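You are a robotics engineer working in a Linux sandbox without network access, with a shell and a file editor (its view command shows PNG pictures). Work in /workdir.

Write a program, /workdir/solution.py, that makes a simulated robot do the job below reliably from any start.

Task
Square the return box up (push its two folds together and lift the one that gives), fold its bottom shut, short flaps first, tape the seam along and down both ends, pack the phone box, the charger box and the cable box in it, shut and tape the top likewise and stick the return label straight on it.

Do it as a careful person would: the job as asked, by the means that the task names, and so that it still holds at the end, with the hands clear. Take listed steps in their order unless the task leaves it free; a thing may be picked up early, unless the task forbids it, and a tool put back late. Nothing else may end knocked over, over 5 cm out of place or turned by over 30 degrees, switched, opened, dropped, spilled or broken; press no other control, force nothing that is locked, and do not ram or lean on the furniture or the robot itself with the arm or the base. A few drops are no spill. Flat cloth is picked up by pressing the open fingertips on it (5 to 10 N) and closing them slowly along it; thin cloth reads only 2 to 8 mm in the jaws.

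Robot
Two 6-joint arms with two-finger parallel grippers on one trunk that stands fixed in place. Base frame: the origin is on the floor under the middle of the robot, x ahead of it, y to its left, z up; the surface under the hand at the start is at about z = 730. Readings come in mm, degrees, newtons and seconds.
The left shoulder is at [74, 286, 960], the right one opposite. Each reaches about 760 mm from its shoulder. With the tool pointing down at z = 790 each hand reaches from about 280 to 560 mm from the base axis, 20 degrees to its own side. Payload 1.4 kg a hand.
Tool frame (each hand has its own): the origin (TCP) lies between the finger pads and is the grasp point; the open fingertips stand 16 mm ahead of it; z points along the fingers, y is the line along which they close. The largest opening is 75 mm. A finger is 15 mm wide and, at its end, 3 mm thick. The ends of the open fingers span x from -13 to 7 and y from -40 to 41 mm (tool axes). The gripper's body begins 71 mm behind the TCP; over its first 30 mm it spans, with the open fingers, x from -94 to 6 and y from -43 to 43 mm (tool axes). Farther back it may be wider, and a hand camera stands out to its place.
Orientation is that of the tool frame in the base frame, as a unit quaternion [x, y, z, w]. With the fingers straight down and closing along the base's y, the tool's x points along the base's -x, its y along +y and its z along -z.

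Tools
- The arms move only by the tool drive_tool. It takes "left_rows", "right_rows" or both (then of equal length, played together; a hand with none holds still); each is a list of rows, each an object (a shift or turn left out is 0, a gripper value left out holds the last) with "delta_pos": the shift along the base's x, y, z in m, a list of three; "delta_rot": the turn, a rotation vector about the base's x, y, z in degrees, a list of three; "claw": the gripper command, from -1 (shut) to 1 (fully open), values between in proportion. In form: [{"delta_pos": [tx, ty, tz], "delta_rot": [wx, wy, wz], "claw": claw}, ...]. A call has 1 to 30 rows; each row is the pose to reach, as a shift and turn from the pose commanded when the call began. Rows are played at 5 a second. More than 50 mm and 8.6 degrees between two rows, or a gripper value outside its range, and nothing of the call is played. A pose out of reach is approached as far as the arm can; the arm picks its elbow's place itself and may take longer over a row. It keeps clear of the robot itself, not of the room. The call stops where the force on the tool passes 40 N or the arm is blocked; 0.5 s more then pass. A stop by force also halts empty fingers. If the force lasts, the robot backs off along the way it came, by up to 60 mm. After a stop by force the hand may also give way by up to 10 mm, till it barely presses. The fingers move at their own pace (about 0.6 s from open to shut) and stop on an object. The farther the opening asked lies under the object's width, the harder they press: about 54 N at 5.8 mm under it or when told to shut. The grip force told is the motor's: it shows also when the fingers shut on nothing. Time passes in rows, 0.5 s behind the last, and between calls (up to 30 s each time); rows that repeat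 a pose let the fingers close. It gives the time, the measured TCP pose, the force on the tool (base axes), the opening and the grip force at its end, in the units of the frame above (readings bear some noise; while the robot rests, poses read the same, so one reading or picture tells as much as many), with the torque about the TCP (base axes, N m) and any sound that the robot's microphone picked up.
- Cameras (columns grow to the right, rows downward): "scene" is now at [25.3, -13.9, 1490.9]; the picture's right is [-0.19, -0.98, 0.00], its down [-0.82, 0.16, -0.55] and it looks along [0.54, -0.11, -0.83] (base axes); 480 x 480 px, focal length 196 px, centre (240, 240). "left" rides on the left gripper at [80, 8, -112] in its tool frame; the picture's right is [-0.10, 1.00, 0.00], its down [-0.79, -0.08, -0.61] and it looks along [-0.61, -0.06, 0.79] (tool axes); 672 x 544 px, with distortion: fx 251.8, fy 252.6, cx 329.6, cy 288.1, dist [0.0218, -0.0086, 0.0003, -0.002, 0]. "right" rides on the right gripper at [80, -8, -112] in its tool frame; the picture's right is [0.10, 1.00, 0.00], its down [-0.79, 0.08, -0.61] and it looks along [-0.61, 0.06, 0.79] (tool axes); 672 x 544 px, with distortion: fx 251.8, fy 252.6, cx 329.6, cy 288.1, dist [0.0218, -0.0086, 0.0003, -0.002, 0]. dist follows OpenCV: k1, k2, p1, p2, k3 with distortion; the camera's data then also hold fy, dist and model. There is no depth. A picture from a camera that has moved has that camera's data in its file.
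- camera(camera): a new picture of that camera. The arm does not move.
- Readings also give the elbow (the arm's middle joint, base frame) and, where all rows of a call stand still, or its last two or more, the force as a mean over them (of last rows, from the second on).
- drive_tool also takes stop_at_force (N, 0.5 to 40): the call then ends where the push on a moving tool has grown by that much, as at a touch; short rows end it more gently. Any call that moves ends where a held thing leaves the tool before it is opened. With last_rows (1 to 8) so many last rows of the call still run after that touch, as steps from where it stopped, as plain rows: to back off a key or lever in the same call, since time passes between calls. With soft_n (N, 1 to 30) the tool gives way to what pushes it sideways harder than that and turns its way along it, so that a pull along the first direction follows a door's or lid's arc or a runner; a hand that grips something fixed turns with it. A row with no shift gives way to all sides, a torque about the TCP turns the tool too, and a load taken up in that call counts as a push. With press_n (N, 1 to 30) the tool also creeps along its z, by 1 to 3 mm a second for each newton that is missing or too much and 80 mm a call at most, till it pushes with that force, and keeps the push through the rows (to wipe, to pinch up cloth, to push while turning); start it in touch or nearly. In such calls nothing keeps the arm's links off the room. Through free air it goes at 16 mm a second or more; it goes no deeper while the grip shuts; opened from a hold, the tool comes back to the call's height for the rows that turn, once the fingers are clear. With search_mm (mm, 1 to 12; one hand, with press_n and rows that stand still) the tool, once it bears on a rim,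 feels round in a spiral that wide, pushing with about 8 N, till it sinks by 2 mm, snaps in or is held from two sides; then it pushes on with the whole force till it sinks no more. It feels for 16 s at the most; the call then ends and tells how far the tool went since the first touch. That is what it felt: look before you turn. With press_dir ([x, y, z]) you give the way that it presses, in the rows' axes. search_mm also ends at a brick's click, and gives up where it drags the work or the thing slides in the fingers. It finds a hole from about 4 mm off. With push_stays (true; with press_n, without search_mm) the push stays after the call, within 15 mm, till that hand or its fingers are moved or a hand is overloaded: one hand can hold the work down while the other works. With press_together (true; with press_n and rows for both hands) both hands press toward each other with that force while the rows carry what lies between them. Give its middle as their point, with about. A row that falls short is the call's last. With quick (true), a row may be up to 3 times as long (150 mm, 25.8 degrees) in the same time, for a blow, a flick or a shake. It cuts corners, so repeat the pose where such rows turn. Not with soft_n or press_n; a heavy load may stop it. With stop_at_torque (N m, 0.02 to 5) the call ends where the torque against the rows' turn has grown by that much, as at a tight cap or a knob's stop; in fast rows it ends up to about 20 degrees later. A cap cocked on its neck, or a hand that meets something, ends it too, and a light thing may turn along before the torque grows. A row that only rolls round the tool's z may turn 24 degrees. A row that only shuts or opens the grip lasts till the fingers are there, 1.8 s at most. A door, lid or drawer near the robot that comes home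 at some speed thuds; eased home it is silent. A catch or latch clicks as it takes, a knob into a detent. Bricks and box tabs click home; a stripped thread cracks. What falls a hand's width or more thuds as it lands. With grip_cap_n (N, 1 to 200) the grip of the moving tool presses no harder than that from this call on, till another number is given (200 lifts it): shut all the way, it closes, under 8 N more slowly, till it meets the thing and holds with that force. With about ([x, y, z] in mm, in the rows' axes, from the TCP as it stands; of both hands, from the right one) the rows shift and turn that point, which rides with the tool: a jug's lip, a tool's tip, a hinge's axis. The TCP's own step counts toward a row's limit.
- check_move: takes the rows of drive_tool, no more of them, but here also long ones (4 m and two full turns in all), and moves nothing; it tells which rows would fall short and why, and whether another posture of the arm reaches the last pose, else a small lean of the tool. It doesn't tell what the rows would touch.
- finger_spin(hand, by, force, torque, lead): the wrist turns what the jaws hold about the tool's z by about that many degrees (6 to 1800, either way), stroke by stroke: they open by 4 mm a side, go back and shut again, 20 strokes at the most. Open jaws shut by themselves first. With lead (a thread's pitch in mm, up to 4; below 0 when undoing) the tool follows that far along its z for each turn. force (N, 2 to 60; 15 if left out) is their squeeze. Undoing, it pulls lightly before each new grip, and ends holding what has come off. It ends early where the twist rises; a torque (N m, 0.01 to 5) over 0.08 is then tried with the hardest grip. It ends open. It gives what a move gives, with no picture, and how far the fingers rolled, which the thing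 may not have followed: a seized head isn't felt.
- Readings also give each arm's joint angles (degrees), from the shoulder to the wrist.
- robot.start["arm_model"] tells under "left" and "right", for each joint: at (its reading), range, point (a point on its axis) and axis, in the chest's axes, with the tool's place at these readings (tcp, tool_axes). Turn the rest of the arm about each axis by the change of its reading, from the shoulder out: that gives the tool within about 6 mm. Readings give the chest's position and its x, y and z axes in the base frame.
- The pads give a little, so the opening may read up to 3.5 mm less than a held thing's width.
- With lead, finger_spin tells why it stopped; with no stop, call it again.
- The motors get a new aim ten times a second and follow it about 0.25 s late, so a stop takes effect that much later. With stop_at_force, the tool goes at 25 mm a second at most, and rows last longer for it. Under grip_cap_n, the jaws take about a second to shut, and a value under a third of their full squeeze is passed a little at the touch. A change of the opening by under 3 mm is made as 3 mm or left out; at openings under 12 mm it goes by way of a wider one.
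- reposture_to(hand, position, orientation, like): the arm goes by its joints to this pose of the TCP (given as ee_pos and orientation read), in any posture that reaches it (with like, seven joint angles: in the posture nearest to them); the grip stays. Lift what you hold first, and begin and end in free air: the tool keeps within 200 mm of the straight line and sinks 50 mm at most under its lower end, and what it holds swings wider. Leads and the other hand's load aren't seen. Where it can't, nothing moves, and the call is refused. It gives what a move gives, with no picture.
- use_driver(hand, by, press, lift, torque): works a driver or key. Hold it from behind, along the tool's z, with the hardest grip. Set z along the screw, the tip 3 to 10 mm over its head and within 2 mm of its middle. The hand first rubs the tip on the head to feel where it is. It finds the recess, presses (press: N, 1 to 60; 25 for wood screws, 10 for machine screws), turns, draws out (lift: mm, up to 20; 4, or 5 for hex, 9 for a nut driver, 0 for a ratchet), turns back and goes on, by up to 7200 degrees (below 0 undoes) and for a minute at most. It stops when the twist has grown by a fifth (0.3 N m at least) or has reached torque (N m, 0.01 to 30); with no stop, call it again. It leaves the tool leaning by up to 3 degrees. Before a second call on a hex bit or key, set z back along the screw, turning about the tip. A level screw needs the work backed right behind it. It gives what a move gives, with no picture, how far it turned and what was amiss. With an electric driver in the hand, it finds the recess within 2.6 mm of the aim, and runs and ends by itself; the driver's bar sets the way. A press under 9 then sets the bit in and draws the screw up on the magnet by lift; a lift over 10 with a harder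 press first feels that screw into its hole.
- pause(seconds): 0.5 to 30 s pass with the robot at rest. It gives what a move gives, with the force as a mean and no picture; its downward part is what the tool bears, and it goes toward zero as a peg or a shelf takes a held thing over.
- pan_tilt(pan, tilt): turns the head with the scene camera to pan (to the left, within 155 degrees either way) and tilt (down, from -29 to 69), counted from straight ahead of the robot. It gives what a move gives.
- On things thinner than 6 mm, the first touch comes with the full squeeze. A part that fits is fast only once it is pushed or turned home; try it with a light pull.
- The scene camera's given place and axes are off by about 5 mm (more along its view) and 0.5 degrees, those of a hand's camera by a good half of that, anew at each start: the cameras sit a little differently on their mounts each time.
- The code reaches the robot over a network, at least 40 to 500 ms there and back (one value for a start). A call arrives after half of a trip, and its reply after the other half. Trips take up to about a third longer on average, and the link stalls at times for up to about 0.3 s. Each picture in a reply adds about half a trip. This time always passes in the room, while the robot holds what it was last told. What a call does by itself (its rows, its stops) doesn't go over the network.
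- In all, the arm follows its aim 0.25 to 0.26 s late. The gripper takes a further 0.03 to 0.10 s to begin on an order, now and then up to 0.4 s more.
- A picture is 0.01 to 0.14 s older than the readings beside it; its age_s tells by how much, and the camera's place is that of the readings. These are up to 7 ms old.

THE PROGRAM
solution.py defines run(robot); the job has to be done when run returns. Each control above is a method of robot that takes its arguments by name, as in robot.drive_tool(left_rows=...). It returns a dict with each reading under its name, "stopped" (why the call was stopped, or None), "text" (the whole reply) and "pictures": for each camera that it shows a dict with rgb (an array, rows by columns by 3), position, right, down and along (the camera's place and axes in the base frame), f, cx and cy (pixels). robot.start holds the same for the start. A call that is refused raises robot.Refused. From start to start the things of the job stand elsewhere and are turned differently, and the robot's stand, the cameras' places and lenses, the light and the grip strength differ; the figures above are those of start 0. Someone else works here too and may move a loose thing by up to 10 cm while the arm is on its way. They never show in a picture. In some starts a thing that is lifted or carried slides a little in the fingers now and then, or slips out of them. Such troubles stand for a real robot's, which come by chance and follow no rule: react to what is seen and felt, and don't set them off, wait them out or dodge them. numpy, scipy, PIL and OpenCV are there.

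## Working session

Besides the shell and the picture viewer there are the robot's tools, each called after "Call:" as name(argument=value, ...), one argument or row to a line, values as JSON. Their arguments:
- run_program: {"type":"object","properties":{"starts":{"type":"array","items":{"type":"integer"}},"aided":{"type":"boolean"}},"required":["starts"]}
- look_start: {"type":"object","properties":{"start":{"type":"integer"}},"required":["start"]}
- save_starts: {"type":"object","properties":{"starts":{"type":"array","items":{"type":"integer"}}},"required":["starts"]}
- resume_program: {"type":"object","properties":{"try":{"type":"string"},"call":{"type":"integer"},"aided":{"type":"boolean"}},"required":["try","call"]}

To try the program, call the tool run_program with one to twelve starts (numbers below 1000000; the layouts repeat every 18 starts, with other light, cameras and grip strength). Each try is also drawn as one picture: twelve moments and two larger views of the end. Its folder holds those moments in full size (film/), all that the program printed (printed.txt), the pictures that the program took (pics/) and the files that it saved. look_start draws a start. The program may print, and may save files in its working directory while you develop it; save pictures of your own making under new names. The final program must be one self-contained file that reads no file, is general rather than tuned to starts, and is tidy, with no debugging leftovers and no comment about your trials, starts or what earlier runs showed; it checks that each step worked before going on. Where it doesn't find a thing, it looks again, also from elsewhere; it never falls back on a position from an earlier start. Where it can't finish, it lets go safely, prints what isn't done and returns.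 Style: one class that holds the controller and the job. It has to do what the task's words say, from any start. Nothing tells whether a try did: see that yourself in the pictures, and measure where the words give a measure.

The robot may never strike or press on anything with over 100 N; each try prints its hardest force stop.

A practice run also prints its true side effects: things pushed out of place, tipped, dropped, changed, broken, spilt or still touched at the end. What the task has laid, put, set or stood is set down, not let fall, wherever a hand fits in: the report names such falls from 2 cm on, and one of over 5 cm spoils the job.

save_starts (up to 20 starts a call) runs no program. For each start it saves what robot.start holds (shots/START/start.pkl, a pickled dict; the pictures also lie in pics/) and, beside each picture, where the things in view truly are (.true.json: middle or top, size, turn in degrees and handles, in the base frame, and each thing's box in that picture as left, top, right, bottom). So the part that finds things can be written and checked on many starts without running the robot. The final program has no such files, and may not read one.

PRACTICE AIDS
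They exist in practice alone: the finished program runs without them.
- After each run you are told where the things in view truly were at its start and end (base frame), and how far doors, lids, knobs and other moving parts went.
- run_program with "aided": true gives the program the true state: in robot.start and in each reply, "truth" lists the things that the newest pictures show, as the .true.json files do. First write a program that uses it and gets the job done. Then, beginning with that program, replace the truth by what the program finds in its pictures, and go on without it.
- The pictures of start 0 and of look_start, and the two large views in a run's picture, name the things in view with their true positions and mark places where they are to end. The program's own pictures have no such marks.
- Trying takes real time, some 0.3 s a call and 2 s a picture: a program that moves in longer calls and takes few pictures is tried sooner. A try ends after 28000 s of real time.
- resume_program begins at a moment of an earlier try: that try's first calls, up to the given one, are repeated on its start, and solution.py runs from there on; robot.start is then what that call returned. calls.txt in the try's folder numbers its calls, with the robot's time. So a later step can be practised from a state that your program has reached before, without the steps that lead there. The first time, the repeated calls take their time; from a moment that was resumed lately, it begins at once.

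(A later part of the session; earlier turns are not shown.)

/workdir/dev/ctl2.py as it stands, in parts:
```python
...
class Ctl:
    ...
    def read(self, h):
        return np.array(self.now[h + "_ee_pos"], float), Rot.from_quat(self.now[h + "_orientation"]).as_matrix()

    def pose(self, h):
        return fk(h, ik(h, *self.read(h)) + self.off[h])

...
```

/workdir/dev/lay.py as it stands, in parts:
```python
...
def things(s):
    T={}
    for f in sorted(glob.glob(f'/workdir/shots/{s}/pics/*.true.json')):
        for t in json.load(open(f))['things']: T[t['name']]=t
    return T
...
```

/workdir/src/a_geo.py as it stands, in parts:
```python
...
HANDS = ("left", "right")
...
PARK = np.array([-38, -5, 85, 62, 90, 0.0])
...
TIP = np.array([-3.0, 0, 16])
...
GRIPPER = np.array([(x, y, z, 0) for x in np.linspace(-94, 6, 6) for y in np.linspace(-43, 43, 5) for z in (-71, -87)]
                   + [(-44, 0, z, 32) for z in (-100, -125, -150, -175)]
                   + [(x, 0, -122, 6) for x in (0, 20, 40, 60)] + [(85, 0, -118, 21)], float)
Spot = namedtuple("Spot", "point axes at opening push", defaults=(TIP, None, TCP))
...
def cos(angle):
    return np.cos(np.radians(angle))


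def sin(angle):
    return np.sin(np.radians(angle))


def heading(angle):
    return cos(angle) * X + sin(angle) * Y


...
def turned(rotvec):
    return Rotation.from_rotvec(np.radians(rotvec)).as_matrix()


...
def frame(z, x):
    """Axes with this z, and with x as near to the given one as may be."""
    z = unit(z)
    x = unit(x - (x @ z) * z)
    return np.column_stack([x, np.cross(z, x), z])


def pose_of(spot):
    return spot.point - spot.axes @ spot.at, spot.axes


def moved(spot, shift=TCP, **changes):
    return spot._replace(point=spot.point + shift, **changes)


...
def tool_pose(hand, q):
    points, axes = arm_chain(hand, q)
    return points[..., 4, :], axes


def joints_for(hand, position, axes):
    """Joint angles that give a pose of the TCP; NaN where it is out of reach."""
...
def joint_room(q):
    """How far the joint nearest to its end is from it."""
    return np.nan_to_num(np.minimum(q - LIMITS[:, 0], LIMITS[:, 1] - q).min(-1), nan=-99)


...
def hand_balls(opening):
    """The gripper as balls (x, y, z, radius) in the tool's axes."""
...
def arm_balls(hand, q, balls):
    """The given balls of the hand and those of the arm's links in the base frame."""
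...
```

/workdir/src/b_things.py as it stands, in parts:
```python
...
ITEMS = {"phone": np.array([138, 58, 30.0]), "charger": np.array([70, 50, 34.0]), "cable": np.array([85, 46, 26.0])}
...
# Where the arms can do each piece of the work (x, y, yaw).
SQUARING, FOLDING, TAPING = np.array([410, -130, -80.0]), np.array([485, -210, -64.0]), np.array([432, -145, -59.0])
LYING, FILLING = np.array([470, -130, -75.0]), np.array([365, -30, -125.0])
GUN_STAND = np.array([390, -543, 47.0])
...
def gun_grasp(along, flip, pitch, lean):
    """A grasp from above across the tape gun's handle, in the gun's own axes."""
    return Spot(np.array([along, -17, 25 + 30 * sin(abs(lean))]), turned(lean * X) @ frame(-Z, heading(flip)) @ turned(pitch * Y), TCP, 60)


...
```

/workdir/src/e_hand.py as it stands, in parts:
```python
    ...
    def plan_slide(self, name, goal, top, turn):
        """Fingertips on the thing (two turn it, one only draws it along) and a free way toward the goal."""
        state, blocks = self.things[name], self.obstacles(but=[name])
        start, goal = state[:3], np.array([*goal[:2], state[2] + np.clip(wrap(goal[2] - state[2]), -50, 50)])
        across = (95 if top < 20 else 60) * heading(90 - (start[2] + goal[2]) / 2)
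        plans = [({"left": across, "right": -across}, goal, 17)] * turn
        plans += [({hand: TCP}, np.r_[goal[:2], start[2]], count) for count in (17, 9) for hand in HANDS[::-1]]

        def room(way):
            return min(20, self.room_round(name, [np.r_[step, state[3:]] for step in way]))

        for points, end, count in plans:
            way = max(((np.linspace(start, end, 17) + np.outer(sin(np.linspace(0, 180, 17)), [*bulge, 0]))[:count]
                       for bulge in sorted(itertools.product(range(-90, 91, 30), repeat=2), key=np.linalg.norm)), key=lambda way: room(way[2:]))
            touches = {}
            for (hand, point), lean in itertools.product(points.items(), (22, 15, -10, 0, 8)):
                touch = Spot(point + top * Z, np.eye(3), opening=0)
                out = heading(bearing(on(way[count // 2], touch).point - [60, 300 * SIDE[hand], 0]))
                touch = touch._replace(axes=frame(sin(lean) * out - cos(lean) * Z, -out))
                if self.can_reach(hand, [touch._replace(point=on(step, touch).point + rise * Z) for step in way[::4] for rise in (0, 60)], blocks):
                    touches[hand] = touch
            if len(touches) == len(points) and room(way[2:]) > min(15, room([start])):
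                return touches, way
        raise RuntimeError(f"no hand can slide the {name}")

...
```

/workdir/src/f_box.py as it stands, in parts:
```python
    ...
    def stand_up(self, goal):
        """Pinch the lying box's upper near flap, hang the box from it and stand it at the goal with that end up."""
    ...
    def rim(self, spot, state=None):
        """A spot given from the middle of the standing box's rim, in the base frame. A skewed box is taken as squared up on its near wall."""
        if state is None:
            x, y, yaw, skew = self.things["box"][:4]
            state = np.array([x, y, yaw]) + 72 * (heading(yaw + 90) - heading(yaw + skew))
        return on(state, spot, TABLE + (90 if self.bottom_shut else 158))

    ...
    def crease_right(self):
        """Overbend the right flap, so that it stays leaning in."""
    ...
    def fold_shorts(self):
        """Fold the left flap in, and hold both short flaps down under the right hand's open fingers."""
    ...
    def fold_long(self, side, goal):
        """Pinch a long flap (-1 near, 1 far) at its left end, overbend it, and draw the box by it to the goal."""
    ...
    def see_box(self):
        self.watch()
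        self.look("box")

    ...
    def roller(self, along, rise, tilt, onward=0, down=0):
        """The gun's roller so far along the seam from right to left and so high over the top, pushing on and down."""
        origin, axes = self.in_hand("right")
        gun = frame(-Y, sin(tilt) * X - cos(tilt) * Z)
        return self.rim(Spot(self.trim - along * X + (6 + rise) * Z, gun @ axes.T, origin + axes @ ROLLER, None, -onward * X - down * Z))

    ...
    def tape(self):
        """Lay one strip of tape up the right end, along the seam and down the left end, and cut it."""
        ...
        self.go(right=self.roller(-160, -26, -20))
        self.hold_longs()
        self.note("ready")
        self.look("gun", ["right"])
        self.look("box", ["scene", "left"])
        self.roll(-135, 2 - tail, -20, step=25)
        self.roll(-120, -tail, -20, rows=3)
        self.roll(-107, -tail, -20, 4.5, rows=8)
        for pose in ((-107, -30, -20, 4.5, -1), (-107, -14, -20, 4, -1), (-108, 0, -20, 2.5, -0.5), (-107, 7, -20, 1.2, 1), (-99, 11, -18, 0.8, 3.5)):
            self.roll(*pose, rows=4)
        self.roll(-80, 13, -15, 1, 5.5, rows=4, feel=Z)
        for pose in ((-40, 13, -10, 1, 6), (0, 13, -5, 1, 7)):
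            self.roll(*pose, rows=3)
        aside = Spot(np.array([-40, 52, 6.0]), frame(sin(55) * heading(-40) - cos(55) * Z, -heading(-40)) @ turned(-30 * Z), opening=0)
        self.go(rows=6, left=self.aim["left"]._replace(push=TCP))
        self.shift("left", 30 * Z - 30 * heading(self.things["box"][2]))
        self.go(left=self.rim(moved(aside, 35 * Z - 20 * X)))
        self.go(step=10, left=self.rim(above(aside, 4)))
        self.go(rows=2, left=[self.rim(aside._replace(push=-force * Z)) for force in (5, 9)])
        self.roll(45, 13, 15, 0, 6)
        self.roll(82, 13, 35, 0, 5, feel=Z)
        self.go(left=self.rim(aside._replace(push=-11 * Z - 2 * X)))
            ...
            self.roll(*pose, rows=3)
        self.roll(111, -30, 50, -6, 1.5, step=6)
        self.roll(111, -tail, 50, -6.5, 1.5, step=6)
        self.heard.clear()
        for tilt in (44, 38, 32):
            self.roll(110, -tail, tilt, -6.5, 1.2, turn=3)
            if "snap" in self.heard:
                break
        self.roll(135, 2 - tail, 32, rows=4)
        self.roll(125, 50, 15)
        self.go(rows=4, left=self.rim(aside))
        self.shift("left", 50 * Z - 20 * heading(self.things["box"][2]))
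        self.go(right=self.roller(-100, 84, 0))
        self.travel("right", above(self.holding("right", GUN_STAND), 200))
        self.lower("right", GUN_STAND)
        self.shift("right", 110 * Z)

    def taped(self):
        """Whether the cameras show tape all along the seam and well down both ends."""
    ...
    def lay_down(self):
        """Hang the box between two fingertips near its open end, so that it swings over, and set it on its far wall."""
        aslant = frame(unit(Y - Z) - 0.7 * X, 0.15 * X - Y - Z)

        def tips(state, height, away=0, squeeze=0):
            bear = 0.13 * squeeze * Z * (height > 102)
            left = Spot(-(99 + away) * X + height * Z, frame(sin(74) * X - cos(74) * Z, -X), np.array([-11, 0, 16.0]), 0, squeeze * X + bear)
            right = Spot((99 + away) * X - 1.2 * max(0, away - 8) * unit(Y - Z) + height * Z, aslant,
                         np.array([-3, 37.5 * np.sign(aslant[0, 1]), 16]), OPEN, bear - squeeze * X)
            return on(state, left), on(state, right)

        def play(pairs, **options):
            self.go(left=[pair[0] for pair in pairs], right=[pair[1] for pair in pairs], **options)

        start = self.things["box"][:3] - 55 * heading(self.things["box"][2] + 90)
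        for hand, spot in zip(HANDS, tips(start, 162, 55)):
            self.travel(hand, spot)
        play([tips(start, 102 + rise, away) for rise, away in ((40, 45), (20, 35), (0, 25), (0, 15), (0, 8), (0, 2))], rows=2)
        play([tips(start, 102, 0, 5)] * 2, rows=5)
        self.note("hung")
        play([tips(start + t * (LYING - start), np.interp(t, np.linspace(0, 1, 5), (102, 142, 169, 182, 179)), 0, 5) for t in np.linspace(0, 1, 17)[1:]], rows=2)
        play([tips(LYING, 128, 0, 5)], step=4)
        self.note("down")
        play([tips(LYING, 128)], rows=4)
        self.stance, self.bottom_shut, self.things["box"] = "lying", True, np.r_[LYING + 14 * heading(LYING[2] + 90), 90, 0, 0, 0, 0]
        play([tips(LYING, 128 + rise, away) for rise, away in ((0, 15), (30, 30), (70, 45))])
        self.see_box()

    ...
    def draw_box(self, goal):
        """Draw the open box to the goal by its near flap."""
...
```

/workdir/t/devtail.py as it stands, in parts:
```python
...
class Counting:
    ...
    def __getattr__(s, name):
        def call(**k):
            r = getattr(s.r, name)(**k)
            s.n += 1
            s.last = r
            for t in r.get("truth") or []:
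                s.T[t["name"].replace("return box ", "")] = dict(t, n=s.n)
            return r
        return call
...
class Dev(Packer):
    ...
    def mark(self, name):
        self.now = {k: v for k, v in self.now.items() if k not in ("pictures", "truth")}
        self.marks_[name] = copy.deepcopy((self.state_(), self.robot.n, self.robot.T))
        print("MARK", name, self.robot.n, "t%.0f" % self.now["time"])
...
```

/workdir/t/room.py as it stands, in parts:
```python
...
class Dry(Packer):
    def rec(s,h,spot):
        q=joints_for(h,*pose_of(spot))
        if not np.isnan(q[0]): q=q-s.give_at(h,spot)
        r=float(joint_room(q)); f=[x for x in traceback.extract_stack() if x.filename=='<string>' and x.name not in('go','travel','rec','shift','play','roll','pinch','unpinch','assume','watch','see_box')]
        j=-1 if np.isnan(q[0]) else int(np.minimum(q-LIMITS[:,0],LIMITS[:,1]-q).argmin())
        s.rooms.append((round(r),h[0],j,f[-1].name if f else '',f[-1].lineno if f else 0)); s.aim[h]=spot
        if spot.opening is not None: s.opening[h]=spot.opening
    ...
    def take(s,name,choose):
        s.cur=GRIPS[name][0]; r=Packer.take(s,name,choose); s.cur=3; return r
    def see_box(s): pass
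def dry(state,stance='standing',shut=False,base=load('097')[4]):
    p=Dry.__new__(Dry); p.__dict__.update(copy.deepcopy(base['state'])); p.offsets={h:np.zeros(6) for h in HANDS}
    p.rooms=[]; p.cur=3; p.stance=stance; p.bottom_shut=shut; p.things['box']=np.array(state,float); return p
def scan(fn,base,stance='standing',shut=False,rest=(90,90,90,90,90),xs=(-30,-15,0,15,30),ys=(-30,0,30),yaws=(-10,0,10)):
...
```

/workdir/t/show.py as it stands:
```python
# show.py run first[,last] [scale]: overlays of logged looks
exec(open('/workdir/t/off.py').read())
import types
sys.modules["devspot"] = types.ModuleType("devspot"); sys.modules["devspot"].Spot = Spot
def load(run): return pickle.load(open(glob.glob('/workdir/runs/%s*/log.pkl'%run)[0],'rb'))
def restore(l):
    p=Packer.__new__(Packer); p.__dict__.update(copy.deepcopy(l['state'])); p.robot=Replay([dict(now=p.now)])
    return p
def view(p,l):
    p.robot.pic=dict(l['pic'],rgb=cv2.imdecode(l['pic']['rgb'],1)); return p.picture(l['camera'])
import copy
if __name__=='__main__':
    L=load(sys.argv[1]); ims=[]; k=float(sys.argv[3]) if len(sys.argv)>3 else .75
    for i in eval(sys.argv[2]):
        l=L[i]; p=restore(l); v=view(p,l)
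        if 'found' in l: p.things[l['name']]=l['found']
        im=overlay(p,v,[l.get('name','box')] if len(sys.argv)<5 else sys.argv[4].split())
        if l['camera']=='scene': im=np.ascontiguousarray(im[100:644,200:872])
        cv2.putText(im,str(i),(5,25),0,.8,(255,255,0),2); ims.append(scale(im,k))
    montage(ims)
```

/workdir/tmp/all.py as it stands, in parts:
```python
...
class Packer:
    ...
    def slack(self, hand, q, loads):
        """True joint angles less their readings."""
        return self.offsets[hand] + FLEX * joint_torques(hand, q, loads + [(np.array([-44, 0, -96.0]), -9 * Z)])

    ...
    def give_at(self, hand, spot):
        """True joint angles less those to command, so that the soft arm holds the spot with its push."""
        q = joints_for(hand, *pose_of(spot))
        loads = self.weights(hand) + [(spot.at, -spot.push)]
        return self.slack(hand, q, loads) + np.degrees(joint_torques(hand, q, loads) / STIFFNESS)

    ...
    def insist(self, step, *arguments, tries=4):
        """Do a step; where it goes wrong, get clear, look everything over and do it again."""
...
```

View /workdir/runs/098_start7/film.png

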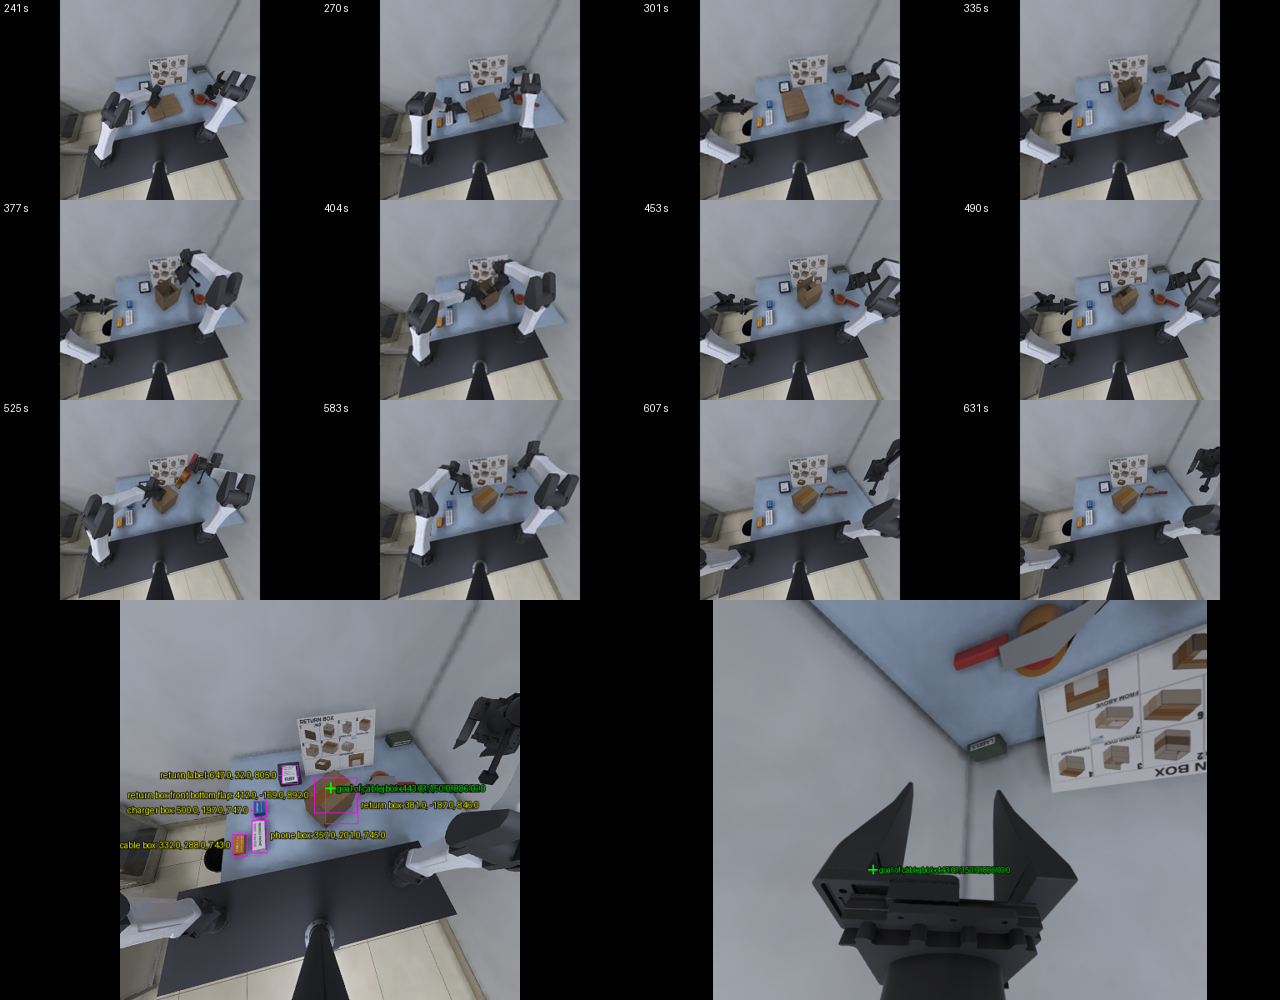

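```bash
cd /workdir && python3 - <<'E'
def sub(f,a,b,n=1):
    s=open(f).read(); assert a in s,(f,a); open(f,'w').write(s.replace(a,b,n))
sub('t/devtail.py','''            s.last = r
''','''            s.last = r
            odd = [(k, v) for k, v in r.items() if "out of reach" in k or k == "stopped" and v]
            if odd: print("  !", s.n, name, str(odd)[:300])
''')
E
cat > t/s1.py <<'E'

RESUME, LOUD, RETRY, PEEK = ("098", "creased"), True, True, ()
def script(p):
    p.insist(p.tape, tries=1); p.mark("taped")
E
./mk s1
```

```text
1712 solution.py
```

Call:
resume_program(
  try="098_start7",
  call=222,
  aided=true,
)

```text
start 7: the program ran to its end; ended at 592 s after 49 calls; force stops 0; side effects: none; picture: runs/099_start7/film.png
truly, at the start (base frame, mm): return box middle [505.0, -211.0, 732.0], turned -106.0 degrees; phone box middle [645.0, 193.0, 745.0], turned 156.0 degrees; return box inside top [467.0, -199.0, 803.0], turned -106.0 degrees; charger box middle [359.0, 53.0, 747.0], turned -37.0 degrees; cable box middle [525.0, 16.0, 743.0], turned -146.0 degrees; return label middle [647.0, 22.0, 805.0], turned -92.0 degrees; return box front bottom flap middle [427.0, -188.0, 732.0], turned to 0.0 degrees (shut 90.0, open 0.0); return box left bottom flap middle [438.0, -165.0, 738.0], turned to 0.0 degrees (shut 90.0, open 0.0); return box back bottom flap middle [388.0, -322.0, 741.0], turned to 0.0 degrees (shut 90.0, open 0.0); return box left wall middle [512.0, -187.0, 738.0], turned to 2.0 degrees (shut 90.0, open 0.0); return box back wall middle [466.0, -345.0, 741.0], turned to 178.0 degrees (shut 90.0, open 0.0); return box left top flap middle [587.0, -209.0, 738.0], turned to 0.0 degrees (shut 90.0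, open 0.0); return box front top flap middle [583.0, -234.0, 732.0], turned to 0.0 degrees (shut 90.0, open 0.0); return box back top flap middle [544.0, -368.0, 741.0], turned to 0.0 degrees (shut 90.0, open 0.0); label feeder middle [673.0, 21.0, 767.0], turned -92.0 degrees
truly, at the end (base frame, mm): return box middle [380.0, -188.0, 846.0], turned -59.0 degrees; phone box middle [357.0, 201.0, 745.0], turned 180.0 degrees; return box inside top [442.0, -151.0, 886.0], turned -59.0 degrees; charger box middle [500.0, 197.0, 747.0], turned 0.0 degrees; cable box middle [332.0, 288.0, 743.0], turned -1.0 degrees; return label middle [647.0, 22.0, 805.0], turned -92.0 degrees; red tape gun middle [389.0, -540.0, 759.0], turned 47.0 degrees; return box left bottom flap middle [411.0, -99.0, 888.0], turned to 90.0 degrees (shut 90.0, open 0.0); return box back bottom flap middle [473.0, -132.0, 892.0], turned to 90.0 degrees (shut 90.0, open 0.0); return box back wall middle [504.0, -114.0, 846.0], turned to 90.2 degrees (shut 90.0, open 0.0); return box left wall middle [392.0, -68.0, 846.0], turned to 89.8 degrees (shut 90.0, open 0.0); return box front bottom flap middle [411.0, -169.0, 892.0], turned to 90.3 degrees (shut 90.0, open 0.0); return box left top flap middle [392.0, -68.0, 769.0], turned to 0.0 degrees (shut 90.0, open 0.0); return box back top flap middle [504.0, -114.0, 765.0], turned to 0.5 degrees (shut 90.0, open 0.0); return box front top flap middle [381.0, -187.0, 765.0], turned to 1.1 degrees (shut 90.0, open 0.0); label feeder middle [673.0, 21.0, 767.0], turned -92.0 degrees
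truly, parts that move: return box front bottom flap turns from 90 (shut) to 0 (open) degrees: 0 at the start, -0.8 to 90.3 on the way, 90.3 at the end; return box left bottom flap turns from 90 (shut) to 0 (open) degrees: 0 at the start, 0 to 117.6 on the way, 90 at the end; return box back bottom flap turns from 90 (shut) to 0 (open) degrees: 0 at the start, -1.1 to 90.2 on the way, 90 at the end; return box left wall turns from 90 (shut) to 0 (open) degrees: 2 at the start, 2 to 91.9 on the way, 89.8 at the end; return box back wall turns from 90 (shut) to 0 (open) degrees: 178 at the start, 88.1 to 178 on the way, 90.2 at the end; return box left top flap turns from 90 (shut) to 0 (open) degrees: 0 at the start, 0 to 0 on the way, 0 at the end; return box front top flap turns from 90 (shut) to 0 (open) degrees: 0 at the start, -0.3 to 2.6 on the way, 1.1 at the end; return box back top flap turns from 90 (shut) to 0 (open) degrees: 0 at the start, -1.5 to 0.8 on the way, 0.5 at the end
look#0 gun  391 -538 46 | err 0 4 0 | exp 4 1 0 | 0.79 136
   hold l[4 1 2] w31.5 r[2 0 7] w21.9
   ready l[4 1 2] w31.5 r[2 0 7] w21.9
inhand#1 gun  [-0.4  0.4  1.1 -0.1  0.1  0.2] true-mine uwz 2 -3 5 | 0.68 77
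look#2 box  442 -148 -58 92 99 92 89 87 | err 1 -2 1 2 9 2 -1 -3 | exp -1 1 -1 | 0.73 177
   roll (-135, -55, -20) [0. 0. 0.] l[4 1 2] w31.5 r[2 2 8] w21.9
   roll (-120, -57, -20) [ 0. -1.  0.] l[4 1 2] w31.8 r[3 1 2] w21.9
   roll (-107, -57, -20, 4.5) [ 0. -1.  0.] l[4 1 2] w31.5 r[-3 -1 5] w21.9
   roll (-107, -30, -20, 4.5, -1) [ 0. -0.  0.] l[3 0 2] w31.5 r[-4 1 4] w21.9 rip
   roll (-107, -14, -20, 4, -1) [ 0. -1.  0.] l[3 0 2] w31.5 r[-4 2 2] w21.9 rip rip
   roll (-108, 0, -20, 2.5, -0.5) [ 0. -1.  0.] l[3 0 2] w31.5 r[-19 -3 8] w21.9 rip rip
   roll (-107, 7, -20, 1.2, 1) [0. 1. 0.] l[4 1 2] w31.8 r[-14 -5 0] w21.9 rip rip
   roll (-99, 11, -18, 0.8, 3.5) [0. 4. 0.] l[4 1 2] w31.8 r[-4 -4 -9] w21.9 rip rip
   roll (-80, 13, -15, 1, 5.5) [0. 4. 0.] l[4 1 2] w31.8 r[13 -4 -11] w21.9 rip rip rip
   roll (-40, 13, -10, 1, 6) [  0.   4. -10.] l[4 1 2] w31.8 r[53 5 0] w21.9 rip rip rip
   roll (0, 13, -5, 1, 7) [  0.  -2. -10.] l[4 1 2] w31.8 r[5 4 5] w21.9 rip rip rip rip
   roll (45, 13, 15, 0, 6) [  0.  -3. -10.] l[3 2 10] w0.0 r[2 3 4] w21.9 rip rip rip rip rip
   roll (82, 13, 35, 0, 5) [  0.  -3. -10.] l[2 2 10] w0.0 r[1 0 5] w21.9 rip rip rip rip rip rip
   roll (100, 13, 37, 0, 3) [ 0. -1. -5.] l[1 3 10] w0.0 r[-3 -1 -4] w21.9 rip rip rip rip rip rip rip
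  ! 256 drive_tool [('right hand out of reach, approached as far as the arm can', 'row 3 (row 3: the arm would meet the other arm; short by 5.0 mm and 1.0 degrees)')]
TROUBLE 258 right hand out of reach, approached as far as the arm can [1313, 496, 524]
ERR 271 RuntimeError('right hand out of reach, approached as far as the arm can') [('insist', 1541), ('tape', 1361), ('roll', 1313), ('go', 496), ('play', 524)]
end 271 t592 cpu 6
```

```bash
cd /workdir/t; cat > t11.py <<'E'
exec(open('room.py').read())
def apart(p):
    B={}
    for h in HANDS:
        q=joints_for(h,*pose_of(p.aim[h])); q=q-p.give_at(h,p.aim[h]); B[h]=arm_balls(h,q,hand_balls(p.opening[h]))
    d=np.linalg.norm(B['left'][:,None,:3]-B['right'][:,:3],axis=-1)-B['left'][:,None,3]-B['right'][:,3]
    i,j=np.unravel_index(d.argmin(),d.shape); n=len(B['left'])
    return round(d.min()),i-n,j-n
class D2(Dry):
    def roll(s,*pose,**k):
        s.rec('right',s.roller(*pose)); s.ap.append((pose[:2],apart(s)))
for box in ([464,-169,-54],[442,-148,-58],[442,-148,-54],[450,-150,-62],[432,-180,-58]):
  for shut in (False,True):
    p=dry(np.r_[box,90,90,90,90,90],shut=shut); p.__class__=D2; p.ap=[]; p.tape()
    print(box,shut,*['%s:%d(%d,%d)'%(a[0],*b) for a,b in p.ap if b[0]<60])
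print(len(GRIPPER),GRIPPER[-9:], len(arm_balls('left',PARK,GRIPPER))-len(GRIPPER))
E
python3 t11.py
```

```text
[464, -169, -54] False 100:57(-6,-235) 112:50(-6,-231) 113:38(-6,-235) 111:44(-6,-235) 111:47(-9,-131) 111:56(-9,-132) 110:57(-9,-131) 135:33(-6,-235)
[464, -169, -54] True 82:56(-5,-235) 100:47(-6,-235) 112:39(-6,-235) 113:34(-6,-235) 111:47(-6,-235) 135:30(-6,-235)
[442, -148, -58] False 82:48(-6,-235) 100:41(-6,-235) 112:32(-7,-235) 113:24(-7,-235) 111:28(-10,-131) 111:34(-9,-132) 111:43(-9,-129) 110:47(-9,-132) 110:48(-8,-131) 110:55(-8,-131) 135:23(-7,-235)
[442, -148, -58] True 82:46(-6,-235) 100:34(-6,-235) 112:24(-7,-235) 113:26(-6,-235) 111:40(-9,-132) 111:46(-9,-129) 111:54(-8,-129) 110:56(-8,-129) 110:58(-8,-131) 110:59(-8,-131) 135:23(-6,-235)
[442, -148, -54] False 82:56(-5,-235) 100:48(-6,-235) 112:41(-7,-235) 113:34(-6,-235) 111:46(-6,-235) 111:53(-9,-132) 135:32(-6,-235)
[442, -148, -54] True 82:54(-5,-235) 100:42(-6,-235) 112:34(-6,-235) 113:35(-6,-235) 111:53(-5,-233) 135:31(-6,-235)
[450, -150, -62] False 82:42(-6,-235) 100:40(-7,-235) 112:31(-7,-235) 113:15(-7,-235) 111:9(-10,-131) 111:6(-10,-131) 111:19(-10,-132) 110:20(-9,-131) 110:28(-9,-131) 110:44(-8,-131) 135:11(-7,-235)
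[450, -150, -62] True 82:37(-6,-235) 100:27(-7,-235) 112:15(-7,-235) 113:9(-10,-131) 111:17(-10,-131) 111:24(-9,-129) 111:28(-9,-129) 110:34(-9,-132) 110:37(-9,-131) 110:42(-8,-131) 135:9(-7,-235)
[432, -180, -58] False 82:56(-5,-235) 100:50(-6,-235) 112:43(-7,-235) 113:33(-7,-235) 111:41(-9,-131) 111:46(-9,-132) 111:55(-9,-132) 110:57(-9,-131) 110:58(-8,-131) 135:30(-6,-235)
[432, -180, -58] True 82:53(-5,-235) 100:42(-6,-235) 112:34(-6,-235) 113:32(-6,-235) 111:49(-6,-236) 111:57(-9,-129) 135:29(-6,-235)
69 [[ -44.    0. -100.   32.]
 [ -44.    0. -125.   32.]
 [ -44.    0. -150.   32.]
 [ -44.    0. -175.   32.]
 [   0.    0. -122.    6.]
 [  20.    0. -122.    6.]
 [  40.    0. -122.    6.]
 [  60.    0. -122.    6.]
 [  85.    0. -118.   21.]] 15
```

```bash
cd /workdir/t; cat > t11.py <<'E'
exec(open('room.py').read())
POSES=((45,13,15,0,6),(82,13,35,0,5),(100,13,37,0,3),(112,4,38,0,1.5),(113,-12,42,-1,1.5),(111,-20,46,-4,1.5),(111,-30,50,-6,1.5),(111,-50,50,-6.5,1.5),(110,-50,38,-6.5,1.2),(128,-48,32),(120,40,15))
def dist(a,b): return (np.linalg.norm(a[:,None,:3]-b[:,:3],axis=-1)-a[:,None,3]-b[:,3]).min()
def setup(box,shut):
    p=dry(np.r_[box,90,90,90,90,90],shut=shut); p.things['gun']=GUN_STAND.copy(); p.take("gun", lambda: ("right", gun_grasp(-48, 0, 12, 0)))
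    C,A=[],[]
    for pose in POSES:
        s=p.roller(*pose); q=joints_for('right',*pose_of(s)); C.append(arm_balls('right',q-p.give_at('right',s),hand_balls(22))); A.append(arm_balls('right',q,np.vstack([GRIPPER,p.held['right'].balls])))
    c=np.vstack(C); c=c[(c[:,3]>0)|(np.arange(len(c))%3==0)]
    return p,c,np.vstack(A)
def ev(S,al,w,tilt,hd,roll):
    p,C,A=S
    s=p.rim(Spot(np.array([al,w,6.]),frame(sin(tilt)*heading(hd)-cos(tilt)*Z,-heading(hd))@turned(roll*Z),TIP,0,-11*Z-2*X))
    q=joints_for('left',*pose_of(s)); q2=joints_for('left',*pose_of(moved(s,35*Z)))
    if np.isnan(q[0]+q2[0]): return (-99,)*4
    qc=q-p.give_at('left',s); b=hand_balls(0)[::2]
    return min(joint_room(q),joint_room(qc),joint_room(q2)),dist(arm_balls('left',qc,b),C),dist(arm_balls('left',q,hand_balls(0)),A),np.linalg.norm(tool_pose('left',qc)[0]-pose_of(s)[0])
for box in ([442,-148,-58],[440,-170,-56]):
    SS=[setup(np.array(box)+d,shut) for d,shut in (((0,0,0),False),((8,0,-4),False),((-8,8,-4),True))]
    R=[]
    for k in itertools.product((-40,-10,20),(52,),(40,55,65,75),(-25,-40,-55,-70),(-60,-30,0)):
        e=np.array([ev(S,*k) for S in SS]); R.append((k,np.r_[e.min(0)[:3],e[:,3].max()].round()))
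    print(box,[r for r in R if r[0]==(-40,52,55,-40,-30)])
    for r in sorted(R,key=lambda r:-min(r[1][0]*4,r[1][1],r[1][2]*5))[:7]: print('  ',*r)
E
python3 t11.py
```

```text
[442, -148, -58] [((-40, 52, 55, -40, -30), array([  3.,   7., -31.,  80.]))]
   (-40, 52, 75, -40, -60) [ 18.  29. -14.  75.]
   (-40, 52, 75, -40, -30) [ 18.  30. -15.  78.]
   (-40, 52, 75, -25, -60) [ 30.  29. -16.  84.]
   (-40, 52, 75, -40, 0) [ 19.  26. -16.  86.]
   (-40, 52, 75, -25, -30) [ 31.  25. -17.  91.]
   (-40, 52, 65, -25, -60) [ 37.  23. -18.  88.]
   (-40, 52, 65, -25, -30) [ 38.  16. -19.  94.]
[440, -170, -56] [((-40, 52, 55, -40, -30), array([ 10.,  17., -18.,  85.]))]
   (-40, 52, 75, -40, -60) [21. 47.  2. 77.]
   (-40, 52, 75, -40, -30) [21. 42.  2. 82.]
   (-40, 52, 75, -40, 0) [22. 38. -1. 91.]
   (-40, 52, 65, -40, -60) [26. 39. -3. 82.]
   (-40, 52, 75, -25, -60) [34. 42. -3. 91.]
   (-40, 52, 65, -25, -60) [40. 34. -4. 95.]
   (-40, 52, 75, -25, -30) [36. 39. -5. 99.]
```

```bash
cd /workdir/t; python3 - <<'E'
s=open('t11.py').read(); s=s[:s.index('for box in')]
s+='''
def room(box):
    out=[]
    for shut in (False,True):
        p=dry(np.r_[box,90,90,90,90,90],shut=shut); p.tape()
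        out+=[r for r in p.rooms if r[3] in('hold_longs',) or r[3]=='tape' and r[:3]!=(5,'r',3)]
        s=p.rim(Spot(-60*X+10*Z,frame(sin(42)*X-cos(42)*Z,-X),np.array([3,0,16.]),32,-10.3*Z)); q=joints_for('left',*pose_of(s)); lag=np.linalg.norm(tool_pose('left',q-p.give_at('left',s))[0]-pose_of(s)[0])
    return min(out)[:3],round(lag)
for box in itertools.product((420,440),(-155,-180),(-46,-51,-56)):
    SS=[setup(np.array(box)+d,shut) for d,shut in (((8,0,-3),False),((-8,8,-3),True))]
    R=[]
    for k in ((-40,52,55,-40,-30),(-40,52,65,-40,-45),(-40,52,72,-40,-50),(-40,52,65,-52,-45)):
        e=np.array([ev(S,*k) for S in SS]); R.append(np.r_[e.min(0)[:3],e[:,3].max()].round().astype(int))
    print(box,*R,room(np.array(box)+[10,-5,3]))
'''
open('t11.py','w').write(s)
E
python3 t11.py
```

```text
(420, -155, -46) [45 49 26 88] [37 66 23 85] [32 72 23 81] [29 69 25 76] ((13, 'r', 2), 84)
(420, -155, -51) [42 37 17 85] [33 52 23 81] [28 60 23 77] [26 51 24 75] ((18, 'r', 2), 84)
(420, -155, -56) [35 22 -8 81] [30 37  4 79] [24 46  8 76] [-99 -99 -99  75] ((22, 'r', 2), 85)
(420, -180, -46) [47 53 26 93] [39 71 23 90] [35 78 23 86] [30 75 25 80] ((8, 'r', 2), 86)
(420, -180, -51) [42 41 23 89] [35 58 23 85] [30 66 23 82] [25 59 25 78] ((13, 'r', 2), 87)
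(420, -180, -56) [28 26 -1 85] [31 44 10 83] [25 52 16 80] [-99 -99 -99  78] ((18, 'r', 2), 87)
(440, -155, -46) [45 45 26 89] [36 61 23 86] [31 69 23 82] [28 64 25 78] ((15, 'r', 2), 86)
(440, -155, -51) [38 32 10 86] [32 48 20 82] [27 56 23 79] [13 49 13 77] ((20, 'r', 2), 86)
(440, -155, -56) [ 22  16 -16  82] [29 34 -5 80] [23 42  1 78] [-99 -99 -99  77] ((23, 'r', 4), 86)
(440, -180, -46) [43 49 26 94] [38 66 23 90] [34 76 23 87] [29 71 25 81] ((3, 'r', 2), 88)
(440, -180, -51) [31 37 16 90] [34 54 23 87] [29 62 23 84] [-2 57 24 80] ((15, 'r', 2), 88)
(440, -180, -56) [ 11  22 -11  86] [30 41  4 84] [25 48  7 81] [-99 -99 -99  79] ((20, 'r', 2), 88)
```

```bash
cd /workdir && python3 - <<'E'
def sub(f,a,b,n=1):
    s=open(f).read(); assert a in s,(f,a); open(f,'w').write(s.replace(a,b,n))
sub('src/b_things.py','np.array([432, -145, -59.0])','np.array([420, -152, -49.0])')
sub('src/b_things.py','''LYING, FILLING = ''','''TURNING, LYING, FILLING = np.array([450, -150, -68.0]), ''')
sub('src/f_box.py','''frame(sin(55) * heading(-40) - cos(55) * Z, -heading(-40)) @ turned(-30 * Z)''','''frame(sin(65) * heading(-40) - cos(65) * Z, -heading(-40)) @ turned(-45 * Z)''')
sub('src/f_box.py','''(-108, 0, -20, 2.5, -0.5), (-107, 7, -20, 1.2, 1), (-99, 11, -18, 0.8, 3.5)):''','''(-108, 0, -20, 2.5, -1), (-100, 15, -20, 1.2), (-86, 16, -18, 0.8), (-82, 13, -16, 0.8, 3.5)):''')
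sub('src/f_box.py','''        self.roll(-80, 13, -15, 1, 5.5, rows=4, feel=Z)''','''        self.roll(-72, 13, -15, 1, 5.5, rows=4, feel=Z)''')
sub('src/f_box.py','''        self.roll(135, 2 - tail, 32, rows=4)
        self.roll(125, 50, 15)''','''        self.roll(130, 2 - tail, 32, rows=4)
        self.roll(122, 50, 15)''')
sub('src/f_box.py','''        start = self.things["box"][:3] - 55''','''        self.slide("box", TURNING, 163, (20, 6))
        start = self.things["box"][:3] - 55''')
sub('t/room.py','''    def see_box(s): pass
''','''    def see_box(s): pass
    def slide(s,name,goal,top,slack):
        t,w=s.plan_slide(name,goal,top,slack[1]<180); s.rooms.append((10 if len(t)==2 else 0,'s',len(t),'slide',0)); s.things[name][:3]=goal
''')
E
cd t; cat > t11.py <<'E'
exec(open('room.py').read())
kw=dict(xs=(-15,0,15,30),ys=(-15,15),yaws=(-6,0,6))
print('lay'); scan(lambda p:p.lay_down(),TAPING,**kw)
print('crease'); scan(lambda p:(p.crease_right(),p.fold_shorts(),p.fold_long(-1,FOLDING),p.fold_long(1,TAPING)),FOLDING,rest=(90,0,0,0,0),**kw)
print('crease top'); scan(lambda p:(p.crease_right(),p.fold_shorts(),p.fold_long(-1,FOLDING),p.fold_long(1,TAPING)),FOLDING,shut=True,rest=(90,0,0,0,0),**kw)
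E
python3 t11.py; cd ..; cat > t/s1.py <<'E'

RESUME, LOUD, RETRY, PEEK = ("095", "standing"), False, True, ()
def script(p):
    global LOUD
    p.insist(p.crease); p.mark("creased")
    LOUD = True
    p.insist(p.tape, tries=1); p.mark("taped")
    print(p.taped())
    p.lay_down(); p.mark("lying")
    p.stand_up(FILLING); p.mark("upright")
    for n in ITEMS:
        p.insist(p.pack, n); p.mark(n)
    p.draw_box(FOLDING); p.mark("drawn")
E
./mk s1
```

```text
lay
yaw -55 y -167   0s1:0      0s1:0      0s1:0      0s1:0   
yaw -55 y -137   0s1:0      0s1:0      0s1:0      0s1:0   
yaw -49 y -167   0s1:0      0s1:0      0s1:0      0s1:0   
yaw -49 y -137   0s1:0      0s1:0      0s1:0      0s1:0   
yaw -43 y -167   0s1:0      0s1:0      0s1:0      0s1:0   
yaw -43 y -137   0s1:0      0s1:0      0s1:0      0s1:0   
crease
yaw -70 y -225   8r3:1247   7r3:1247   5r3:1247   3r3:1247
yaw -70 y -195   6r3:1247   5r3:1247   3r3:1247   1r3:1247
yaw -64 y -225  10r3:1247   8r3:1247   5r3:1237  -1r3:1237
yaw -64 y -195   8r3:1247   7r3:1247   5r3:1247   1r3:1237
yaw -58 y -225   9r3:1237   5r3:1237   0r3:1237 -99l-1:1236
yaw -58 y -195   9r3:1247   6r3:1237   1r3:1237 -99r-1:1237
crease top
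yaw -70 y -225  16l3:1268  16l3:1268  16l3:1268  16l3:1268
yaw -70 y -195  16l3:1268  16l3:1268  16l3:1268  16l3:1268
yaw -64 y -225  16l3:1268  16l3:1268  16l3:1268  16l3:1268
yaw -64 y -195  14l3:1249  16l3:1268  16l3:1268  16l3:1268
yaw -58 y -225  15l3:1249  16l3:1268  16l3:1268  15r3:1237
yaw -58 y -195  12l3:1249  14l3:1249  16l3:1268  16l3:1268
1722 solution.py
```

```bash
cd /workdir && sed -i 's/(22, 15, -10, 0, 8)):/(45, 35, 28, 22, 15, -10, 0, 8)):/' src/e_hand.py && sed -i 's/np.array(\[485, -210, -64.0\])/np.array([480, -212, -64.0])/' src/b_things.py && cd t && python3 t11.py | head -7; cd ..; ./mk s1
```

```text
lay
yaw -55 y -167  10s2:0     10s2:0     10s2:0     10s2:0   
yaw -55 y -137  10s2:0     10s2:0     10s2:0     10s2:0   
yaw -49 y -167  10s2:0     10s2:0     10s2:0     10s2:0   
yaw -49 y -137  10s2:0     10s2:0     10s2:0     10s2:0   
yaw -43 y -167  10s2:0     10s2:0     10s2:0     10s2:0   
yaw -43 y -137  10s2:0     10s2:0     10s2:0     10s2:0   
1722 solution.py
```

Call:
resume_program(
  try="095_start7",
  call=161,
  aided=true,
)

```text
start 7: the program ran to its end; ended at 881 s after 250 calls; force stops 0; side effects: none; picture: runs/100_start7/film.png
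truly, at the start (base frame, mm): return box middle [505.0, -211.0, 732.0], turned -106.0 degrees; phone box middle [645.0, 193.0, 745.0], turned 156.0 degrees; return box inside top [467.0, -199.0, 803.0], turned -106.0 degrees; charger box middle [359.0, 53.0, 747.0], turned -37.0 degrees; cable box middle [525.0, 16.0, 743.0], turned -146.0 degrees; return label middle [647.0, 22.0, 805.0], turned -92.0 degrees; return box front bottom flap middle [427.0, -188.0, 732.0], turned to 0.0 degrees (shut 90.0, open 0.0); return box left bottom flap middle [438.0, -165.0, 738.0], turned to 0.0 degrees (shut 90.0, open 0.0); return box back bottom flap middle [388.0, -322.0, 741.0], turned to 0.0 degrees (shut 90.0, open 0.0); return box left wall middle [512.0, -187.0, 738.0], turned to 2.0 degrees (shut 90.0, open 0.0); return box back wall middle [466.0, -345.0, 741.0], turned to 178.0 degrees (shut 90.0, open 0.0); return box left top flap middle [587.0, -209.0, 738.0], turned to 0.0 degrees (shut 90.0, open 0.0); return box front top flap middle [583.0, -234.0, 732.0], turned to 0.0 degrees (shut 90.0, open 0.0); return box back top flap middle [544.0, -368.0, 741.0], turned to 0.0 degrees (shut 90.0, open 0.0); label feeder middle [673.0, 21.0, 767.0], turned -92.0 degrees
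truly, at the end (base frame, mm): return box middle [387.0, -193.0, 846.0], turned -63.0 degrees; phone box middle [357.0, 201.0, 745.0], turned 180.0 degrees; return box inside top [452.0, -161.0, 886.0], turned -63.0 degrees; charger box middle [500.0, 197.0, 747.0], turned 0.0 degrees; cable box middle [332.0, 288.0, 743.0], turned -1.0 degrees; return label middle [647.0, 22.0, 805.0], turned -92.0 degrees; return box left bottom flap middle [424.0, -106.0, 888.0], turned to 89.8 degrees (shut 90.0, open 0.0); return box front bottom flap middle [419.0, -177.0, 892.0], turned to 90.2 degrees (shut 90.0, open 0.0); return box right bottom flap middle [479.0, -215.0, 888.0], turned to 89.8 degrees (shut 90.0, open 0.0); return box back bottom flap middle [484.0, -145.0, 892.0], turned to 90.2 degrees (shut 90.0, open 0.0); return box left wall middle [409.0, -74.0, 846.0], turned to 89.8 degrees (shut 90.0, open 0.0); return box right wall middle [495.0, -247.0, 846.0], turned to 89.8 degrees (shut 90.0, open 0.0); return box back wall middle [516.0, -129.0, 846.0], turned to 90.2 degrees (shut 90.0, open 0.0); return box left top flap middle [409.0, -74.0, 769.0], turned to 0.0 degrees (shut 90.0, open 0.0); return box front top flap middle [388.0, -193.0, 765.0], turned to 0.7 degrees (shut 90.0, open 0.0); label feeder middle [673.0, 21.0, 767.0], turned -92.0 degrees
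truly, parts that move: return box front bottom flap turns from 90 (shut) to 0 (open) degrees: 0 at the start, -0.7 to 90.3 on the way, 90.2 at the end; return box left bottom flap turns from 90 (shut) to 0 (open) degrees: 0 at the start, 0 to 117.5 on the way, 89.8 at the end; return box back bottom flap turns from 90 (shut) to 0 (open) degrees: 0 at the start, -0.8 to 90.3 on the way, 90.2 at the end; return box left wall turns from 90 (shut) to 0 (open) degrees: 2 at the start, 2 to 91.2 on the way, 89.8 at the end; return box back wall turns from 90 (shut) to 0 (open) degrees: 178 at the start, 88.8 to 178 on the way, 90.2 at the end; return box left top flap turns from 90 (shut) to 0 (open) degrees: 0 at the start, 0 to 0 on the way, 0 at the end; return box front top flap turns from 90 (shut) to 0 (open) degrees: 0 at the start, -2.9 to 1.8 on the way, 0.7 at the end; return box back top flap turns from 90 (shut) to 0 (open) degrees: 0 at the start, -1.2 to 3.7 on the way, 1.8 at the end
 rip rip rip
   roll (111, -30, 50, -6, 1.5) [ 0.  2. -5.] l[-1 0 10] w0.0 r[0 0 0] w21.9 rip rip rip rip rip rip rip rip rip
   roll (111, -57, 50, -6.5, 1.5) [ 0.  1. -5.] l[-1 1 9] w0.0 r[3 -1 0] w21.9 rip rip rip rip rip rip rip rip rip rip
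   roll (110, -57, 44, -6.5, 1.2) [ 0.  1. -5.] l[0 1 9] w0.0 r[3 -2 -1] w21.9
   roll (110, -57, 38, -6.5, 1.2) [ 0.  2. -5.] l[0 1 9] w0.0 r[2 -3 0] w21.9 snap
   roll (130, -55, 32) [ 0.  2. -5.] l[0 1 9] w0.0 r[-1 4 4] w21.9 snap
   roll (122, 50, 15) [ 0. -2. -5.] l[0 1 9] w0.0 r[-2 6 5] w21.9 snap
MARK taped 274 t596
look#13 box  435 -154 -46 92 92 92 92 88 | err 1 0 0 2 2 2 2 -2 | exp -5 0 -2 | 0.94 268
   tape 2 [0.6 0.6 0.6 0.6 0.7 0.6 0.6 0.6 0.6 0.6 0.5 0.5 0.6] l[1 0 -1] w0.0 r[1 -2 -1] w59.7 snap
   tape 2 [0.6 0.6 0.5 0.5] l[1 0 -1] w0.0 r[1 -2 -1] w59.7 snap
   tape 1 [0.5 0.4 0.5 0.4] l[1 0 -1] w0.0 r[1 -2 -1] w59.7 snap
True
look#19 box  435 -154 -46 90 82 91 86 86 | err 1 -1 0 0 -8 1 -4 -5 | exp -1 0 0 | 0.75 329
look#22 box  449 -151 -55 89 82 90 88 80 | err 0 0 0 -1 -8 0 -3 -10 | exp 1 1 -13 | 0.74 325
look#25 box  450 -152 -56 90 79 88 81 81 | err 1 -1 0 0 -11 -2 -9 -9 | exp 0 1 0 | 0.74 341
look#28 box  457 -156 -56 90 79 90 81 81 | err 1 0 0 0 -11 0 -9 -9 | exp -7 6 -12 | 0.76 313
look#31 box  456 -157 -56 90 78 90 81 81 | err 0 -1 0 0 -12 0 -9 -9 | exp 1 1 0 | 0.73 330
look#34 box  455 -155 -57 90 79 91 81 82 | err 1 0 0 0 -11 1 -9 -9 | exp -5 5 -11 | 0.75 321
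look#37 box  454 -155 -58 90 79 90 81 81 | err 1 0 0 0 -10 0 -9 -9 | exp 1 0 0 | 0.76 334
look#40 box  455 -154 -58 90 79 90 81 81 | err 1 0 0 0 -11 0 -9 -9 | exp -5 4 -10 | 0.75 324
look#43 box  454 -155 -58 90 79 92 81 86 | err 1 0 0 0 -11 2 -10 -5 | exp 0 1 0 | 0.75 331
look#46 box  454 -157 -59 90 78 93 81 86 | err 1 0 0 0 -12 3 -9 -4 | exp -4 7 -9 | 0.76 321
look#49 box  453 -157 -59 90 78 94 81 82 | err 0 -1 0 0 -12 4 -9 -8 | exp 0 0 0 | 0.76 335
look#52 box  453 -156 -60 90 79 96 80 81 | err 1 0 0 0 -11 6 -10 -9 | exp -3 6 -8 | 0.76 323
look#55 box  452 -157 -60 90 78 96 81 81 | err 0 -1 0 0 -12 6 -9 -9 | exp 1 1 0 | 0.76 341
look#58 box  454 -158 -60 90 78 97 81 81 | err 1 0 0 0 -12 7 -9 -9 | exp -4 8 -8 | 0.75 325
look#61 box  453 -159 -60 90 78 96 81 84 | err 0 -1 0 0 -11 7 -9 -6 | exp 1 1 0 | 0.77 336
look#64 box  452 -159 -63 90 79 97 81 81 | err 1 0 0 0 -11 7 -9 -9 | exp -2 9 -5 | 0.77 329
ERR 411 RuntimeError('the box does not slide to its place') [('script', 1718), ('lay_down', 1411), ('slide', 1011)]
end 411 t880 cpu 19
```

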